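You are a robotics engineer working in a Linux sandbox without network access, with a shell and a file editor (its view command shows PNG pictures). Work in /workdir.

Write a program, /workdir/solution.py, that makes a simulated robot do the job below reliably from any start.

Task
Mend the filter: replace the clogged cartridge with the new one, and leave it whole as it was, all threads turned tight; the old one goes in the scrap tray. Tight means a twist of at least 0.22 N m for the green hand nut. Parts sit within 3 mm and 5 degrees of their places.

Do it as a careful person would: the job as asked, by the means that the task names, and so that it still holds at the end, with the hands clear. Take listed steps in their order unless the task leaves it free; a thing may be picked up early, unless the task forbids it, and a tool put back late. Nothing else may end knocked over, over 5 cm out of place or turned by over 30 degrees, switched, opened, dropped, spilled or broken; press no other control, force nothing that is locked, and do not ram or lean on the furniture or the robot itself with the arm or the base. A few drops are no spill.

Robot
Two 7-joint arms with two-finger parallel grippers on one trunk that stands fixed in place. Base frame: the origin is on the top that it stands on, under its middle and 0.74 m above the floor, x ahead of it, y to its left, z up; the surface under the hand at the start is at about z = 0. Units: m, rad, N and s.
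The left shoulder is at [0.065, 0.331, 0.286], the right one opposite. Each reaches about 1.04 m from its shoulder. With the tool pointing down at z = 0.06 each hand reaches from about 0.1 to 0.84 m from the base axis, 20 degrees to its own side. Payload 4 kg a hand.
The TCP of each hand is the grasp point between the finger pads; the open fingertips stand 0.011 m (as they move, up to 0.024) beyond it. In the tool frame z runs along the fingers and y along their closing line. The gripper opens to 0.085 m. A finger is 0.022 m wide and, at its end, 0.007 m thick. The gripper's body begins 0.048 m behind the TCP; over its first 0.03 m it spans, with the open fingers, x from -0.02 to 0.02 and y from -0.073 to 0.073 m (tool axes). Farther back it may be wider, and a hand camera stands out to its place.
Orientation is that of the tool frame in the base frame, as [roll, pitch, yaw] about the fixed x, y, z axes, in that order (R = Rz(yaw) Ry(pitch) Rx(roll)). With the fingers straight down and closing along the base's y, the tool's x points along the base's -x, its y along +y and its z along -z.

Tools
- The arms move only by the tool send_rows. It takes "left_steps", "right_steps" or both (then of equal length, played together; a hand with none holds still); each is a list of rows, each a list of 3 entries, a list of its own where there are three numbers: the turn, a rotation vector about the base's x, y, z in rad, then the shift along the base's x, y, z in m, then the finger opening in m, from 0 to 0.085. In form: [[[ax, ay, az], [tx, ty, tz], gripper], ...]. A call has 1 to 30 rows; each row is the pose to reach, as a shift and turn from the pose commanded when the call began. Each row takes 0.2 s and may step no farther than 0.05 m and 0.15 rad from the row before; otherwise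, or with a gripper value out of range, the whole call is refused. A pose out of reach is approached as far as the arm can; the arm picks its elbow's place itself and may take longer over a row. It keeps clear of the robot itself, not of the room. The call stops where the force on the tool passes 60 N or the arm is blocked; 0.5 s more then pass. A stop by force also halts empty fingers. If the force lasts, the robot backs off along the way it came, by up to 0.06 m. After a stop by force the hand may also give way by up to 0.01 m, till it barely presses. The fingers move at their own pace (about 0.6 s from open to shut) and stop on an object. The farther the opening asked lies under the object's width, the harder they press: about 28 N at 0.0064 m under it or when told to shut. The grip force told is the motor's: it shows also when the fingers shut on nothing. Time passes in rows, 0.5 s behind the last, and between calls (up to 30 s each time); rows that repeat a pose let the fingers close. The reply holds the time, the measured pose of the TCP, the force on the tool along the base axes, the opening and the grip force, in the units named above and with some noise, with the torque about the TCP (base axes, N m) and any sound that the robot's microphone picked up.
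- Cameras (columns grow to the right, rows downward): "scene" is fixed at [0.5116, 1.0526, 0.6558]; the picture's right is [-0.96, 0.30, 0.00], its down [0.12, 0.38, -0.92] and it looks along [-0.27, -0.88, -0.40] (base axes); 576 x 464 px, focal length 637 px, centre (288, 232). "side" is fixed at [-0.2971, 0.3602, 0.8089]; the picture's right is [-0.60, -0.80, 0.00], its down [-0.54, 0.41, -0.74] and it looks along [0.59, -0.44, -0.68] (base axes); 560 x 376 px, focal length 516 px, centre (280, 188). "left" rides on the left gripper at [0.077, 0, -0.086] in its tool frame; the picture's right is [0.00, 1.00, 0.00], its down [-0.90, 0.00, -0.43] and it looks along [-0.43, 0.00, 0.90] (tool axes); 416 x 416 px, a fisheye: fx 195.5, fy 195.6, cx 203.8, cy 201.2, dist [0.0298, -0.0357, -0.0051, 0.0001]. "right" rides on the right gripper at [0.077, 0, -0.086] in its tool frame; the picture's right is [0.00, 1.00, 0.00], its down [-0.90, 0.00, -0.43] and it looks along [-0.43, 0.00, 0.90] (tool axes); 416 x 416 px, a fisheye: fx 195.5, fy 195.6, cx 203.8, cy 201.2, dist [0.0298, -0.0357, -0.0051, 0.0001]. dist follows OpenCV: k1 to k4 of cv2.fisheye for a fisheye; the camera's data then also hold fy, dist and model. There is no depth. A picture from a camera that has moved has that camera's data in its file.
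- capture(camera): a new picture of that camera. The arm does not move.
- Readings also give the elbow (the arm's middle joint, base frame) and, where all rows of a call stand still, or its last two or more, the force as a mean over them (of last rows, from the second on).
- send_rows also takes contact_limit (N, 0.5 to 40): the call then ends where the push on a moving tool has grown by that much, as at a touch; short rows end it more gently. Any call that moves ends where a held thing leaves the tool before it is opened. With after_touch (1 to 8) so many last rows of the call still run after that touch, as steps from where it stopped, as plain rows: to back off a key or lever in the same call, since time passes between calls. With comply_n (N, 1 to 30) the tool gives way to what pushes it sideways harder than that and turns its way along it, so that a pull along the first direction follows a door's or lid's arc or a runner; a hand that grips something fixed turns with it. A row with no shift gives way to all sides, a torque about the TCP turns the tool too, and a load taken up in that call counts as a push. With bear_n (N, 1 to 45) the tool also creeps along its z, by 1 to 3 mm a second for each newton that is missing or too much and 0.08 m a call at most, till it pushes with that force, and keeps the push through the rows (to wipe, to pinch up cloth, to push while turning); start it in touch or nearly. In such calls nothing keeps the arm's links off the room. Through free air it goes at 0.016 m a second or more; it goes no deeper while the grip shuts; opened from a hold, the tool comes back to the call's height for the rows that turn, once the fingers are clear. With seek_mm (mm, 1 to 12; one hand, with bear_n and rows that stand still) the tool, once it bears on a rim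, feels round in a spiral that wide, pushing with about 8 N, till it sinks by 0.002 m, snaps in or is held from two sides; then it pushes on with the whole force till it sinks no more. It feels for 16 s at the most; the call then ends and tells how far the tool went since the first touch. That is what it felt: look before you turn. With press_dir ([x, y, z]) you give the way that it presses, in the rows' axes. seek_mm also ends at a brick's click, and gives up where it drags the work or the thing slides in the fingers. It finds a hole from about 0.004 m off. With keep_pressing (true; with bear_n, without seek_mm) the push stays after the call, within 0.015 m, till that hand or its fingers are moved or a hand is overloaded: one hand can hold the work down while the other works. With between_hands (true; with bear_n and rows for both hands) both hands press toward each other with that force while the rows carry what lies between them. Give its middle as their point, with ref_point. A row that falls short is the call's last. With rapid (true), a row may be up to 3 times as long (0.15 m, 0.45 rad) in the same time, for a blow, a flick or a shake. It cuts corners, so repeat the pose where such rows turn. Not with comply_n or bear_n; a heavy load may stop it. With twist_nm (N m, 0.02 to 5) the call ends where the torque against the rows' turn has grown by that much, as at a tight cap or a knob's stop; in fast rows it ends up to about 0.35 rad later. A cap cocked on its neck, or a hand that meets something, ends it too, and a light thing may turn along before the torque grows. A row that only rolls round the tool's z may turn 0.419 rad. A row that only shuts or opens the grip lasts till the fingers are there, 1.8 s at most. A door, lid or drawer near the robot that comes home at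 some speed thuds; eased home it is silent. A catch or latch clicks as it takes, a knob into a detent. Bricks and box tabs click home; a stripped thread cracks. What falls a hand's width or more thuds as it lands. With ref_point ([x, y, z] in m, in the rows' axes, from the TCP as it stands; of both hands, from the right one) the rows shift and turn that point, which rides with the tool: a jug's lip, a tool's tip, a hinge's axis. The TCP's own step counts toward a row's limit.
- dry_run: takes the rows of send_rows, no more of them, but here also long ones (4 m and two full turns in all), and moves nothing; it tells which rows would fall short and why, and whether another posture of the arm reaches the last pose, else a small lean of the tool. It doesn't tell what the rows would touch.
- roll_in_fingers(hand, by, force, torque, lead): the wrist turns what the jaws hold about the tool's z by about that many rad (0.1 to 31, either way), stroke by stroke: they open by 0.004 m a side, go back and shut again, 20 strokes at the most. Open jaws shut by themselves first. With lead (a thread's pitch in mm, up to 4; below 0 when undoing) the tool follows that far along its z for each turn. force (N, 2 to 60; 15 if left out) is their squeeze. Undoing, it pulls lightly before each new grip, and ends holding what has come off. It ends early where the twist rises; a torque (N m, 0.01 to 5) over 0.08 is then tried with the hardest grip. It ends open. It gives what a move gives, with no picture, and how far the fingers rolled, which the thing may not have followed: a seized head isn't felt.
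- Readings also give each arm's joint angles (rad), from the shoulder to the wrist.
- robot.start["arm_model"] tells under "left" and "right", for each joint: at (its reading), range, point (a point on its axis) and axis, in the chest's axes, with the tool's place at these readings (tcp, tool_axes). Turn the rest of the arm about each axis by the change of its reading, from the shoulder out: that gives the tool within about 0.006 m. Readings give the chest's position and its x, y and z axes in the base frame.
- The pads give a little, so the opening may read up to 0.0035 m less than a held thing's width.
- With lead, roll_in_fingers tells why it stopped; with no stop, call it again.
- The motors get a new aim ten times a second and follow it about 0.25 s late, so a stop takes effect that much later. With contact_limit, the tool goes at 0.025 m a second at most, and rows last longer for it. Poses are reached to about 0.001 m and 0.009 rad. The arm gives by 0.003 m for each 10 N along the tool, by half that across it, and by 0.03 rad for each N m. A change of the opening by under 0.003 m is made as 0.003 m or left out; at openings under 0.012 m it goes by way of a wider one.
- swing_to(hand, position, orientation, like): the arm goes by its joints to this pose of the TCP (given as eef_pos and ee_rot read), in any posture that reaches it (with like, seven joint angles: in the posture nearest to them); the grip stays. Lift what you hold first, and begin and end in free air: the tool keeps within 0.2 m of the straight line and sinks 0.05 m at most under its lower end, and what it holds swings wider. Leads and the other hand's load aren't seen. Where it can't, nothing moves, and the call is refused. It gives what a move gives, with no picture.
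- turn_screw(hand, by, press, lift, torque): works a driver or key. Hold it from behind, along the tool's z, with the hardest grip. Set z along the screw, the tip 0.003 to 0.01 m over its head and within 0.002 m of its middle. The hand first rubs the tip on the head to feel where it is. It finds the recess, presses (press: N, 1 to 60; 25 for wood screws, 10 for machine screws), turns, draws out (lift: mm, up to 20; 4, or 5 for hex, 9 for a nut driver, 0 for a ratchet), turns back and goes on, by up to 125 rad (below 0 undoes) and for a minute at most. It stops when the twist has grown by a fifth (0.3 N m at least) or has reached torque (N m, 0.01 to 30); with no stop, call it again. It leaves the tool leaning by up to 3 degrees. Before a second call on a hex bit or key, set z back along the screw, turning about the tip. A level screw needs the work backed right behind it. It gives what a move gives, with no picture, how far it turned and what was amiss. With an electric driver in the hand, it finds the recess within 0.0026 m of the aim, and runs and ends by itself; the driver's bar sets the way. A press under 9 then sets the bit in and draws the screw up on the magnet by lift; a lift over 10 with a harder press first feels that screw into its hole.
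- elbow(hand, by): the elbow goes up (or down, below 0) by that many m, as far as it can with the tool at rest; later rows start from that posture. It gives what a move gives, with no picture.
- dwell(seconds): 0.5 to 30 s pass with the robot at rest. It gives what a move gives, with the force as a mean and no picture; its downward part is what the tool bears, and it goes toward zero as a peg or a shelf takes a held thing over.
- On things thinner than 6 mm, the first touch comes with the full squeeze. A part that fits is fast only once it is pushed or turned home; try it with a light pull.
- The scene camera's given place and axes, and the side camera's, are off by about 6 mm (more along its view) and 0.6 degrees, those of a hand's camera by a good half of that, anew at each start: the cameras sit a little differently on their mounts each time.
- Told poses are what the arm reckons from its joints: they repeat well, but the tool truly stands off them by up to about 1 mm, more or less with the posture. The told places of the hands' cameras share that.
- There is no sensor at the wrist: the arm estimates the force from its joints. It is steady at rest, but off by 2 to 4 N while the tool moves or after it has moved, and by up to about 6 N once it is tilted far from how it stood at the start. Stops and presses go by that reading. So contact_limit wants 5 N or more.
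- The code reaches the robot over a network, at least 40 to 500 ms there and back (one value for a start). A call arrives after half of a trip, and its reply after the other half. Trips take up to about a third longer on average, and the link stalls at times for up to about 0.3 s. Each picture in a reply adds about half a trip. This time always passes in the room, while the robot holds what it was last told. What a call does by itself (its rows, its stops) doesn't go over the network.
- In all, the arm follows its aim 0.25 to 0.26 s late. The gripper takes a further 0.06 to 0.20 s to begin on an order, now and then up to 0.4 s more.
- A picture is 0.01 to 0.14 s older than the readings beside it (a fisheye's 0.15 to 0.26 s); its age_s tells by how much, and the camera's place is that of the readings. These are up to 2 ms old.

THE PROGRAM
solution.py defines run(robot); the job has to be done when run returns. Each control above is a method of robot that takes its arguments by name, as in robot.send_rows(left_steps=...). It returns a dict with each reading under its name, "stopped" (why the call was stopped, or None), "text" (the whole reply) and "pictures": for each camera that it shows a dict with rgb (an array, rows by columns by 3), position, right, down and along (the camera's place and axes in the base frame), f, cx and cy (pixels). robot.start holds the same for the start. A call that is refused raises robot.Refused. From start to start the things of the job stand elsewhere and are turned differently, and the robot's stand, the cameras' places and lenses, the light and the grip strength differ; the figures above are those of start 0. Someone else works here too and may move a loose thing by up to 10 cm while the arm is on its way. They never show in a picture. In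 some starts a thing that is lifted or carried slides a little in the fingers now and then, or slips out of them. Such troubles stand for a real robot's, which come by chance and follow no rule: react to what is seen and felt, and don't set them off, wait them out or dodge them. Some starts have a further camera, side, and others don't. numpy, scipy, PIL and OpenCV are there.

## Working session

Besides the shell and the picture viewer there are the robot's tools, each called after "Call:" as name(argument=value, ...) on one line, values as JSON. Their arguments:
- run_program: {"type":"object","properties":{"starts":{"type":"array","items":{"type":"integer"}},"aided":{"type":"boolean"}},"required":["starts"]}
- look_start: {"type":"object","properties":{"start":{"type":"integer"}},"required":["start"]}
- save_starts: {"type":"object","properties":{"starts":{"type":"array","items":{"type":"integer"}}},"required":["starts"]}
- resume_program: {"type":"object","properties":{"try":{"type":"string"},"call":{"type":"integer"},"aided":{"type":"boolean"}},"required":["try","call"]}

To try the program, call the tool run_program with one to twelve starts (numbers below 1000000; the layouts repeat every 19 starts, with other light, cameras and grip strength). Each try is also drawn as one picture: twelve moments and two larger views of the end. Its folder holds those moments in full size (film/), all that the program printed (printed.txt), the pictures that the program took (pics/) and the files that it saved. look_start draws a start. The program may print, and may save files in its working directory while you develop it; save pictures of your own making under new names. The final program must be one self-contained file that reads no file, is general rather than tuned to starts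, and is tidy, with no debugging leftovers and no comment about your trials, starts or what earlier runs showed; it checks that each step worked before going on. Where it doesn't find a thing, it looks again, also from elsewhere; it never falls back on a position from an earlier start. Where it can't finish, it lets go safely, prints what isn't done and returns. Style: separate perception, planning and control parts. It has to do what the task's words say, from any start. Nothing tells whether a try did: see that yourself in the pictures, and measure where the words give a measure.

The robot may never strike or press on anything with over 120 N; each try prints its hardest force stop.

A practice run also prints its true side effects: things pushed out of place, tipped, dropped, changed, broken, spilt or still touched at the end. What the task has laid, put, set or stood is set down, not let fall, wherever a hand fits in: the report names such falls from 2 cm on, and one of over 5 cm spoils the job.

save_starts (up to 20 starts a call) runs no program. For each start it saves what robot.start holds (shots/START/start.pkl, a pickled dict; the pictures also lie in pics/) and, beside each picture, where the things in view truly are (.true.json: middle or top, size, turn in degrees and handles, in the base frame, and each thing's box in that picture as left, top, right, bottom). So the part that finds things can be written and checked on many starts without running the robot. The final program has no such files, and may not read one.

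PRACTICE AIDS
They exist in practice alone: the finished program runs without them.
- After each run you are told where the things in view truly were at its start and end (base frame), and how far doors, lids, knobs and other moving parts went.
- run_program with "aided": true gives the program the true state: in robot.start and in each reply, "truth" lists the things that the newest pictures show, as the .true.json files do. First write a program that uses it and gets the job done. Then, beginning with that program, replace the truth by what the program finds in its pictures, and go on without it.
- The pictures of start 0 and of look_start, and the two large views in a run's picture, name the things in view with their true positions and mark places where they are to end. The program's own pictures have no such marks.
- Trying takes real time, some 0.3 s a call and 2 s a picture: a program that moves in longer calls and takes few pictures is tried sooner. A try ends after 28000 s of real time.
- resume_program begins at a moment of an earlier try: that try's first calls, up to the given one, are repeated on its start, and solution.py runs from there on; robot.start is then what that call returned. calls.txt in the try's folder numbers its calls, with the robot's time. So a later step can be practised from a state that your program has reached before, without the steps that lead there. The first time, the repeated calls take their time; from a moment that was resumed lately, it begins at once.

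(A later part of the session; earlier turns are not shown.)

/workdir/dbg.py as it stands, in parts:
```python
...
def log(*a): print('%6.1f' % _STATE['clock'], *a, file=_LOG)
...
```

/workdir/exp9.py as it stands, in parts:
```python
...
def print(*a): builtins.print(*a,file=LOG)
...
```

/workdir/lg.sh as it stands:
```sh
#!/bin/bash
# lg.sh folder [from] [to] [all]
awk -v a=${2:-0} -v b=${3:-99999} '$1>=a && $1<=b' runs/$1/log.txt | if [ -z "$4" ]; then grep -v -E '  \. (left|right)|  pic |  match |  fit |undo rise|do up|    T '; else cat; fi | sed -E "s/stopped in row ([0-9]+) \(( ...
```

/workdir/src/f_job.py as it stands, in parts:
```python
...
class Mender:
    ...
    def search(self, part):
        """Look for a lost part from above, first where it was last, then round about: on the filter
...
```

View /workdir/runs/017_start99/film.png

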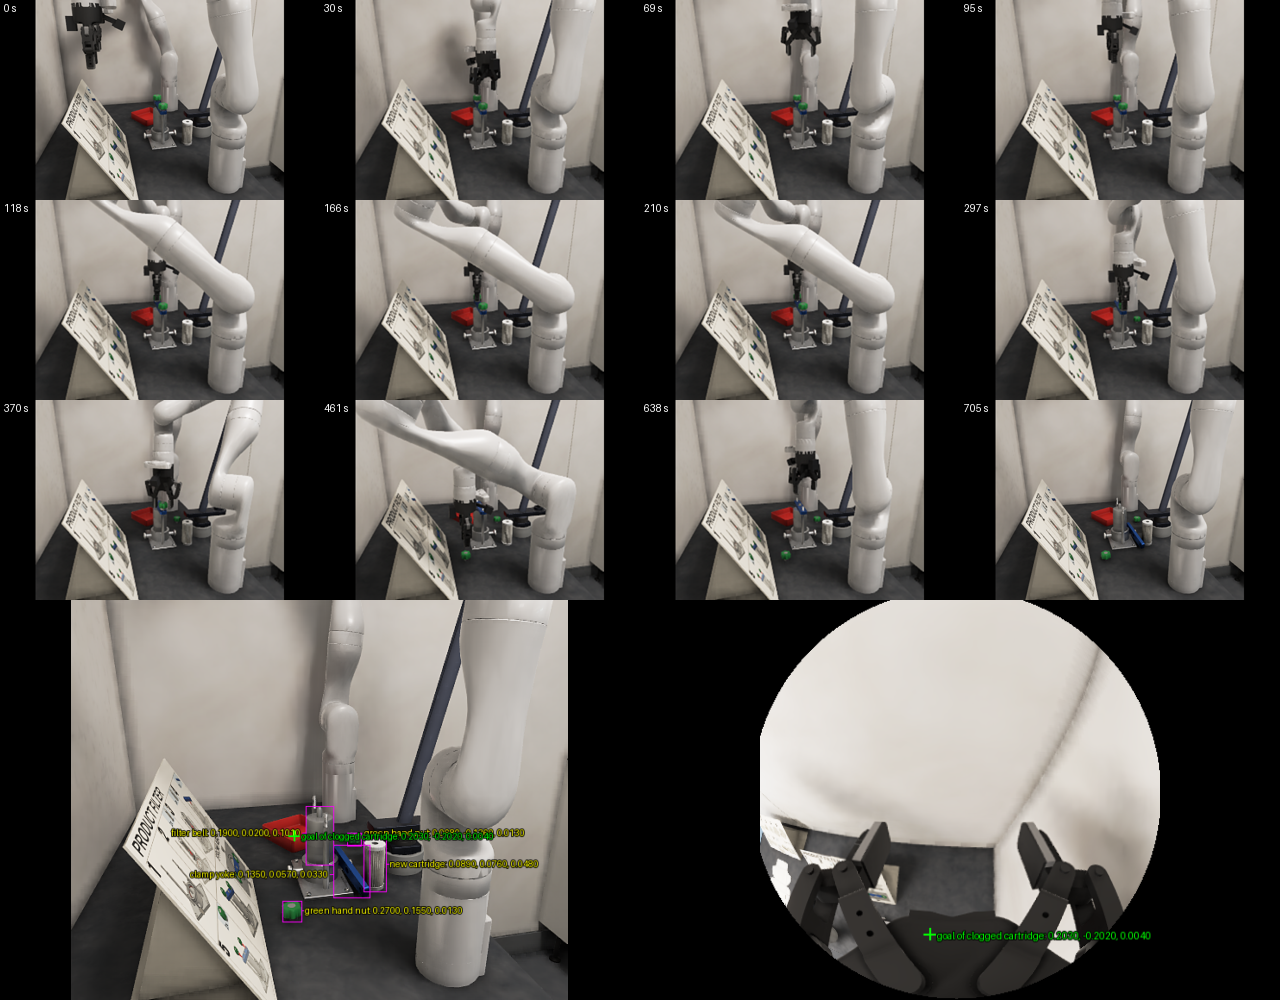

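```bash
cd /workdir && W=140 ./lg.sh 017_start103 510 575 all | grep -v -E 'match|fit ' | sed -E 's/ tw .*q7 [-0-9.]+//' | cut -c1-135 | head -48; W=140 ./lg.sh 017_start99 655 690 all | grep -E 'pic|found|sight|recog'; W=150 ./lg.sh 017_start105 760 842 | grep -v lookout
```

```text
 513.0         . right [ 426.6 -312.4  811.4] yaw 183 lean 57 gap 60.0 gf 0.0 F [-0.6, 0.3, -0.1] 
 515.6         . left [350.9 189.1 480.4] yaw 154 lean -0 gap 85.2 gf 0.1 F [0.3, 0.5, 0.7]  
 515.6   go the new cartridge left cost 1.09 [ 157.2 -245.7   83. ] yaw 165 lean 0 3
 516.8         . left [351.4 189.2 480.5] yaw 154 lean -0 gap 85.2 gf 0.1 F [0.3, 0.4, 0.6]  
 521.5         . left [ 157.8 -246.1  142.4] yaw 165 lean 0 gap 60.4 gf 0.1 F [0.4, -0.1, 0.0]  
 522.4         . left [ 157.7 -246.1  142.7] yaw 165 lean 0 gap 60.4 gf 0.0 F [0.5, -0.1, 0.1]  
 522.4         pic 27
 522.4   sight new cartridge [ 157.2 -245.7   48. ] h 0.0 p 0 -> new cartridge [ 157.8 -245.2   48. ] h -0.0 p 0
 526.0         . left [ 157.5 -244.6   82.6] yaw 165 lean 0 gap 60.4 gf 0.2 F [1.1, 1.9, 1.2]  
 527.1         . left [ 157.9 -245.2   83.5] yaw 165 lean -0 gap 60.4 gf 0.1 F [2.0, 1.5, 0.2]  
 528.7         . left [ 158.  -245.1   83.8] yaw 165 lean -0 gap 41.6 gf 36.9 F [1.1, -0.4, 2.1]  
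 528.7         pic 28
 528.7   in hand new cartridge [ 157.9 -245.1   48. ] h -0.0 p 0 -> new cartridge [ 158.1 -244.3   48. ] h -0.0 p 0
 528.7   go the filter left cost 0.37 [110.4 -69.4 123.8] yaw 105 lean -0 4
 531.5         . left [ 157.1 -245.7  272.1] yaw 165 lean -0 gap 41.6 gf 36.0 F [1.1, 0.6, 0.9]  
 535.2         . left [111.2 -69.1 188.6] yaw 105 lean -0 gap 40.0 gf 32.4 F [-0.5, -0.3, 0.8]  
 536.7         . left [110.  -69.  170.5] yaw 105 lean -0 gap 40.0 gf 32.6 F [0.0, 1.2, 0.7]  
 538.1         . left [110.4 -69.5 173.5] yaw 105 lean 0 gap 40.0 gf 32.1 F [-0.1, 0.5, 1.1]  
 542.1         . left [111.  -71.5 131.3] yaw 105 lean 1 gap 40.0 gf 32.5 F [1.9, -1.1, 1.7] TOUCH
 542.1   lower short 7.5 TOUCH
 542.1         pic 29
 542.1   seated? new cartridge [111.2 -69.1  88. ] h 284.8 p 0 -> new cartridge [108.6 -60.   88. ] h 284.8 p 0
 543.8         . left [110.9 -71.1 135. ] yaw 105 lean 0 gap 40.0 gf 32.3 F [2.1, -5.2, -1.9]  
 545.4         . left [110.9 -71.5 129.4] yaw 104 lean -0 gap 40.0 gf 32.8 F [0.7, -3.9, -2.9] TOUCH
 545.4   lower short 5.6 TOUCH
 545.4         pic 30
 545.4   seated? new cartridge [111.2 -69.1  88. ] h 284.8 p 0 -> new cartridge [109.  -60.9  88. ] h 284.8 p 0
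 547.1         . left [111.1 -70.8 133.8] yaw 105 lean 0 gap 40.0 gf 32.2 F [0.6, -3.3, -2.1]  
 548.5         . left [110.9 -70.7 133. ] yaw 105 lean 0 gap 40.0 gf 32.2 F [-0.2, -3.4, -1.4] TOUC
 548.5   lower short 9.2 TOUCH
 548.5         pic 31
 548.5   seated? new cartridge [111.2 -69.1  88. ] h 284.8 p 0 -> new cartridge [108.  -56.9  88. ] h 284.8 p 0
 550.2         . left [111.  -70.2 136.6] yaw 105 lean 1 gap 40.0 gf 32.5 F [-0.8, -7.9, -3.5]  
 551.5         . left [110.9 -70.4 136.6] yaw 105 lean 1 gap 40.0 gf 32.9 F [0.9, -0.5, 1.2] TOUCH
 551.5   lower short 12.8 TOUCH
 551.5         pic 32
 551.5   seated? new cartridge [111.2 -69.1  88. ] h 284.8 p 0 -> new cartridge [107.  -53.3  88. ] h 284.8 p 0
 553.2         . left [110.3 -70.2 140.7] yaw 105 lean 1 gap 40.0 gf 32.4 F [2.2, -2.8, 0.2]  
 554.8         . left [110.8 -70.4 135.6] yaw 105 lean 1 gap 40.0 gf 32.4 F [0.1, -3.0, -1.4] TOUCH
 554.8   lower short 11.8 TOUCH
 554.8         pic 33
 554.8   seated? new cartridge [111.2 -69.1  88. ] h 284.8 p 0 -> new cartridge [107.1 -53.9  88. ] h 284.8 p 0
 556.6         . left [110.1 -70.3 140.9] yaw 105 lean 1 gap 40.0 gf 32.2 F [3.9, -1.8, 1.5]  
 558.6         . left [110.4 -71.2 131.7] yaw 105 lean 0 gap 40.0 gf 32.4 F [4.0, -3.2, -2.4] TOUCH
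 558.6   lower short 7.9 TOUCH
 558.6         pic 34
 558.6   seated? new cartridge [111.2 -69.1  88. ] h 284.8 p 0 -> new cartridge [107.7 -58.3  88. ] h 284.8 p 0
 560.4         . left [110.6 -71.  136.6] yaw 105 lean 0 gap 40.0 gf 32.5 F [7.3, -3.4, -0.4]  
 665.0         pic 41
 671.8         pic 42
 676.6         pic 43
 676.6       recognise 0.86 yoke [182.4  19.8 146. ] h 90.1 p 0
 676.6   found yoke [182.2  20.9 146. ] h 90.2 p 0
 681.5         pic 44
 681.5   sight yoke [182.2  20.9 146. ] h 90.2 p 0 -> yoke [185.  23. 146.] h 90.6 p 0
 764.7   lower short 0.2 TOUCH
 767.7   sight yoke [314.   59.2   6. ] h 89.8 p 0 -> yoke [314.7  57.9   6. ] h 89.6 p 0
 767.7   go the yoke left cost 0.35 [314.7  57.9  25.5] yaw 90 lean 0 3
 770.8     elbow [0.2159 0.4489 0.658 ]
 776.6   sight yoke [314.7  57.9   6. ] h 89.6 p 0 -> yoke [314.7  58.9   6. ] h 89.6 p 0
 783.3   in hand yoke [314.6  58.9   6. ] h 89.6 p 0 -> yoke [315.1  59.5   6. ] h 89.7 p 0
 783.3   go the filter left cost 0.89 [188.5  18.2 165.3] yaw 90 lean -0 3
 792.7   lower short 29.7 TOUCH
 792.7   seated? yoke [189.   19.2 146. ] h 89.8 p 0 -> None
 796.1   lower short 30.2 TOUCH
 796.1   seated? yoke [189.   19.2 146. ] h 89.8 p 0 -> None
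 799.5   lower short 30.0 TOUCH
 799.5   seated? yoke [189.   19.2 146. ] h 89.8 p 0 -> None
 804.6   lower short 2.4 TOUCH
 804.6   seated? yoke [189.   19.2 146. ] h 89.8 p 0 -> yoke [189.7  19.1 146. ] h 89.9 p 0
 808.3   sight yoke [189.   19.2 146. ] h 89.8 p 0 -> yoke [190.1  20.  146. ] h 89.8 p 0
 808.3 STEP screw on the right nut
 808.3   go the right nut left cost 0.06 [ 133.7 -182.3   26. ] yaw 163 lean 0 3
 814.8   sight right nut [ 133.7 -182.3   13. ] h -17.1 p 0 -> right nut [ 133.3 -182.    13. ] h -16.2 p 0
 821.5   in hand right nut [ 133.2 -182.4   13. ] h -16.2 p 0 -> right nut [ 132.9 -182.6   13. ] h -16.8 p 0
 821.5   go the filter left cost 0.41 [189.1 -36.6 186.2] yaw 105 lean 0 3
 832.4   lower short 7.6 TOUCH
 832.4   seated? right nut [188.8 -36.8 173. ] h 104.8 p 0 -> right nut [188.3 -31.7 173. ] h -7.5 p 0
 835.8   lower short 7.8 TOUCH
 835.8   seated? right nut [188.8 -36.8 173. ] h 104.8 p 0 -> right nut [188.2 -31.9 173. ] h -5.8 p 0
 839.0   lower short 9.3 TOUCH
 839.0   seated? right nut [188.8 -36.8 173. ] h 104.8 p 0 -> right nut [189.4 -31.8 173. ] h -12.1 p 0
```

```bash
cd /workdir && cat > short.py <<'EOF'
import sys,re,glob
for d in sorted(glob.glob('runs/%s_start*'%sys.argv[1])):
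    L=[l.rstrip() for l in open(d+'/log.txt') if not re.search(r'  \. (left|right)|  pic |  match |  fit |  pose ',l)]
    step=go=''
    for i,l in enumerate(L):
        if 'STEP' in l: step=l[12:]
        if ' go ' in l: go=l[12:24]
        m=re.search(r'lower short ([-\d.]+)',l)
        if m and abs(float(m[1]))>2: print(d[-3:],l[:6],step,'|',go,m[1],'|',re.sub(r' h [-\d.]+ p 0|new cartridge|clogged cartridge|(left|right) nut','',L[i+1][8:])[:80])
EOF
python short.py 017 | grep -v -E '^(103|105).*seated'; W=140 ./lg.sh 017_start95 628 660 all | grep -v -E 'match|fit ' | sed -E 's/ tw .*q7 [-0-9.]+//' | cut -c1-135 | head -24
```

```text
100  488.5 take off the bell | a free spot  24.5 |  sight bell [264.  115.8  49.5] -> bell [263.9 117.   49.5]
100  606.1 fit the bell | the filter l 2.3 |  sight bell [189.  -29.2  89.5] -> bell [189.2 -28.5  89.5]
101  468.7 take off the bell | a free spot  6.8 |  sight bell [ 400.1 -153.4   49.5] -> bell [ 399.4 -151.7   49.5]
103  241.4 take off the right nut | a free spot  4.6 |  sight  [261.2 -39.1  13. ] ->  [261.2 -39.5  13. ]
105  545.7 scrap the clogged cartridge | the tray lef 19.9 |  sight  [ 333. -144.   52.] ->  [ 333.6 -143.3   52. ]
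106  556.2 fit the yoke | the filter l 27.7 |  seated? yoke [138.2  19.7 146. ] -> None
t95  455.6 take off the left nut | a free spot  2.1 |  sight  [315.   -9.4  13. ] ->  [316.7 -10.5  13. ]
t95  639.0 fit the bell | the filter l 81.9 |  seated? bell [190.   70.6  89.5] -> None
t96  224.1 take off the right nut | a free spot  4.0 |  sight  [ 318.5 -140.3   13. ] ->  [ 316.5 -141.6   13. ]
t96  381.3 take off the left nut | a free spot  3.0 |  sight  [313.5 -35.3  13. ] ->  [311.3 -36.   13. ]
t96  502.4 fit the new cartridge | the filter l 12.9 |  seated?  [188.5  69.7  88. ] ->  [188.   68.7  88. ]
t98  425.1 take off the yoke | a free spot  2.1 |  sight yoke [309.3 291.1   6. ] -> yoke [309.3 291.3   6. ]
t98  488.6 scrap the clogged cartridge | the tray lef 19.8 |  sight  [ 342.9 -120.1   52. ] ->  [ 344. -121.   52.]
t98  718.5 fit the bell | the filter l 6.4 |  sight bell [189.3 -28.9  89.5] -> bell [189.8 -28.6  89.5]
 630.2         . left [326.3  96.5 257.1] yaw 105 lean 0 gap 55.5 gf 32.7 F [3.1, -0.6, -3.5]  
 632.8         . left [189.9  71.3 240.5] yaw 135 lean 0 gap 55.5 gf 32.5 F [4.4, -0.2, -1.5]  
 634.6         . left [190.2  70.  222.6] yaw 135 lean 0 gap 55.5 gf 33.1 F [3.1, -1.2, -2.4]  
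 636.4         . left [190.1  70.1 226.2] yaw 135 lean 0 gap 55.5 gf 32.2 F [2.9, -1.4, -4.8]  
 639.0         . left [189.6  70.4 207.1] yaw 135 lean -0 gap 55.5 gf 32.2 F [3.0, 1.1, -2.5] TOUCH
 639.0   lower short 81.9 TOUCH
 639.0   seated? bell [190.   70.6  89.5] h 315.1 p 0 -> None
 640.6         . left [190.4  70.3 210. ] yaw 135 lean -0 gap 55.5 gf 33.4 F [1.2, 0.8, -2.6]  
 645.7         . left [189.6  70.8 151.1] yaw 135 lean 0 gap 55.5 gf 32.6 F [0.9, -3.0, -2.2]  
 648.9         . left [189.5  71.  125.4] yaw 135 lean 0 gap 55.5 gf 32.3 F [2.7, 0.4, -2.4] TOUCH
 648.9   lower short 0.2 TOUCH
 650.8         . left [189.5  71.  125.5] yaw 135 lean 0 gap 74.4 gf 0.0 F [2.5, 0.4, -0.5]  
 652.8         . left [189.4  70.8 204.1] yaw 135 lean 0 gap 74.4 gf 0.1 F [1.6, 1.0, -1.2]  
 652.8         pic 31
 652.8   sight bell [190.   70.6  89.5] h 315.1 p 0 -> bell [190.7  70.4  89.5] h 315.1 p 0
 652.8   go the yoke left cost 0.10 [312.3 401.5  25.5] yaw 225 lean 0 3
 655.7         . left [189.8  71.1 221.4] yaw 135 lean 0 gap 74.4 gf 0.0 F [0.2, -2.4, -0.3]  
```

```bash
cd /workdir && f(){ W=150 ./lg.sh 017_start$1 $2 $3 all | grep -v -E 'match|fit |pic' | sed -E 's/ tw .*q7 [-0-9.]+//' | cut -c1-125; echo; }; f 105 528 549; f 98 472 492; f 100 470 492; f 101 452 472
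```

```text
 528.2         . left [189.3  18.7 123.5] yaw 120 lean 0 gap 60.0 gf 0.1 F [-1.1, 0.1, -1.4]  
 529.7         . left [189.3  18.7 123.3] yaw 120 lean 0 gap 41.3 gf 33.6 F [-1.0, -0.1, -1.3]  
 529.7   in hand clogged cartridge [189.2  18.9  88. ] h 89.8 p 0 -> clogged cartridge [189.1  18.9  88. ] h 89.8 p 0
 533.0         . left [189.1  18.7 173.4] yaw 120 lean 0 gap 40.0 gf 31.1 F [1.8, 0.9, -2.4]  
 533.0   go the tray left cost 0.00 [ 333.2 -144.2   87.3] yaw 120 lean 0 4
 534.5         . left [189.3  19.5 226.5] yaw 120 lean 0 gap 40.0 gf 30.6 F [-1.3, -0.9, -2.4]  
 537.5         . left [ 333.3 -145.3  216.8] yaw 120 lean 0 gap 40.0 gf 30.8 F [-0.1, 1.0, -2.3]  
 537.5   tray Tray(centre=([ 0.333, -0.144,  0.   ]), heading=(1.4660765716752369)) Tray(centre=([ 0.333, -0.144,  0.   ]), h
 542.8         . left [ 333.6 -144.3  120.6] yaw 120 lean 0 gap 40.0 gf 31.0 F [-0.2, 0.1, -0.5]  
 544.0         . left [ 333.7 -143.6  111.1] yaw 120 lean 0 gap 40.0 gf 31.1 F [1.7, 0.5, -0.4]  
 545.7         . left [ 333.4 -144.1  107.2] yaw 120 lean 0 gap 40.0 gf 31.3 F [0.7, -1.2, -0.9] TOUCH
 545.7   lower short 19.9 TOUCH
 547.1         . left [ 333.4 -144.   107.1] yaw 120 lean 0 gap 60.5 gf 0.1 F [0.7, -1.4, -1.8]  
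 548.7         . left [ 332.8 -143.9  167.5] yaw 120 lean 0 gap 60.5 gf 0.0 F [1.3, -0.6, -0.6]  
 548.7   sight clogged cartridge [ 333. -144.   52.] h 119.8 p 0 -> clogged cartridge [ 333.6 -143.3   52. ] h 119.8 p 0

 472.4         . left [189.2 -29.5 122.7] yaw 120 lean 0 gap 59.6 gf 0.1 F [1.0, 1.4, 0.6]  
 473.9         . left [189.2 -29.5 122.8] yaw 120 lean 0 gap 40.7 gf 36.7 F [0.8, 1.4, 1.1]  
 473.9   in hand clogged cartridge [189.2 -29.5  88. ] h 90.0 p 0 -> clogged cartridge [190.1 -29.3  88. ] h 90.0 p 0
 477.0         . left [189.6 -29.5 173.4] yaw 120 lean 0 gap 40.5 gf 35.0 F [1.1, 0.2, -0.3]  
 477.0   go the tray left cost 0.00 [ 342.  -120.3   86.8] yaw 120 lean 0 3
 478.3         . left [188.9 -29.4 225.8] yaw 120 lean -0 gap 40.5 gf 35.1 F [0.8, 0.4, -0.8]  
 480.8         . left [ 342.4 -120.6  216.3] yaw 120 lean 0 gap 40.0 gf 35.0 F [-0.5, -0.4, 0.4]  
 480.8   tray Tray(centre=([ 0.3429, -0.1201,  0.    ]), heading=(1.0471975511965976)) Tray(centre=([ 0.3429, -0.1153,  0.   
 485.9         . left [ 342.2 -120.3  120.2] yaw 120 lean 1 gap 40.0 gf 35.2 F [0.0, 0.6, 0.3]  
 487.0         . left [ 342.  -120.8  111.6] yaw 120 lean 1 gap 40.0 gf 35.0 F [0.5, 0.5, 0.4]  
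 488.6         . left [ 342.4 -120.4  106.6] yaw 120 lean 1 gap 40.0 gf 34.7 F [0.4, -0.3, 1.7] TOUCH
 488.6   lower short 19.8 TOUCH
 490.1         . left [ 342.4 -120.4  106.6] yaw 120 lean 1 gap 60.3 gf 0.2 F [0.4, -0.3, 0.9]  
 491.6         . left [ 342.  -120.   166.9] yaw 120 lean 1 gap 60.1 gf 0.0 F [0.8, -0.6, -0.7]  
 491.6   sight clogged cartridge [ 342.9 -120.1   52. ] h 119.9 p 0 -> clogged cartridge [ 344. -121.   52.] h 119.9 p 0
 491.6   go the new cartridge left cost 0.05 [283.2 100.5  83. ] yaw 135 lean 0 3

 470.9         . left [189.  -28.8 221.7] yaw 135 lean -0 gap 55.6 gf 28.0 F [0.8, 0.2, -2.7]  
 471.9         . left [189.2 -29.1 226. ] yaw 135 lean -0 gap 55.6 gf 28.0 F [0.5, 0.4, -2.6]  
 471.9   go a free spot left cost 1.49 [264.  115.4  85.5] yaw 270 lean -0 4
 474.9         . left [189.1 -28.8 276.7] yaw 135 lean -0 gap 55.6 gf 28.2 F [-0.6, -0.1, -1.8]  
 479.7         . left [264.1 115.  276.5] yaw 270 lean 0 gap 55.6 gf 27.5 F [0.2, -1.2, -2.1]  
 481.3         . left [263.7 115.7 215.5] yaw 270 lean 0 gap 55.6 gf 27.4 F [0.2, 0.2, -1.8]  
 486.1         . left [264.3 115.2 118.9] yaw 270 lean 0 gap 55.6 gf 27.7 F [0.4, 0.0, -2.1]  
 487.2         . left [264.1 115.5 109.9] yaw 270 lean 0 gap 55.3 gf 27.6 F [0.6, 2.0, 0.9]  
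 488.5         . left [264.1 115.5 110. ] yaw 270 lean 0 gap 55.3 gf 27.6 F [0.7, 0.7, -2.0] TOUCH
 488.5   lower short 24.5 TOUCH
 490.1         . left [264.2 115.3 110. ] yaw 270 lean 0 gap 74.9 gf 0.1 F [0.9, 0.7, 0.3]  
 491.7         . left [264.6 115.6 169.4] yaw 270 lean -0 gap 74.9 gf 0.0 F [0.5, 0.3, 0.9]  
 491.7   sight bell [264.  115.8  49.5] h 450.0 p 0 -> bell [263.9 117.   49.5] h 450.0 p 0
 491.7 STEP scrap the clogged cartridge
 491.7   go the clogged cartridge left cost 0.36 [189.  -29.2 123. ] yaw 120 lean 0 3

 453.0         . left [190.4  71.5 220.8] yaw 135 lean 0 gap 54.8 gf 32.2 F [-1.3, 1.1, -3.5]  
 453.9         . left [189.8  72.  225.7] yaw 135 lean 0 gap 54.8 gf 32.2 F [0.1, 0.4, -4.4]  
 453.9   go a free spot left cost 1.39 [ 400.1 -153.4   84.5] yaw 90 lean 0 3
 457.1         . left [190.   71.8 275.6] yaw 135 lean 0 gap 54.8 gf 32.5 F [-0.4, 0.5, -3.1]  
 460.4         . left [ 400.3 -154.   214.4] yaw 91 lean 0 gap 54.4 gf 32.9 F [-1.2, 0.5, -3.9]  
 465.1         . left [ 400.5 -153.2  117.2] yaw 91 lean 0 gap 54.4 gf 32.0 F [-1.4, 0.7, -3.4]  
 466.2         . left [ 399.8 -152.9  107.7] yaw 91 lean 0 gap 54.4 gf 32.3 F [-0.3, -0.2, -1.8]  
 468.7         . left [ 399.9 -153.4   91.3] yaw 91 lean 0 gap 54.4 gf 32.2 F [-0.7, 0.5, -3.0] TOUCH
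 468.7   lower short 6.8 TOUCH
 470.0         . left [ 400.9 -153.1   91.2] yaw 91 lean 0 gap 74.4 gf 0.0 F [-0.1, 0.6, -0.8]  
 471.7         . left [ 400.  -153.5  164.8] yaw 91 lean 0 gap 74.4 gf 0.1 F [-2.0, 1.8, -1.0]  
 471.7   sight bell [ 400.1 -153.4   49.5] h 90.4 p 0 -> bell [ 399.4 -151.7   49.5] h 90.4 p 0
 471.7 STEP scrap the clogged cartridge
 471.7   go the clogged cartridge left cost 0.37 [190.1  71.6 123. ] yaw 121 lean 0 3
```

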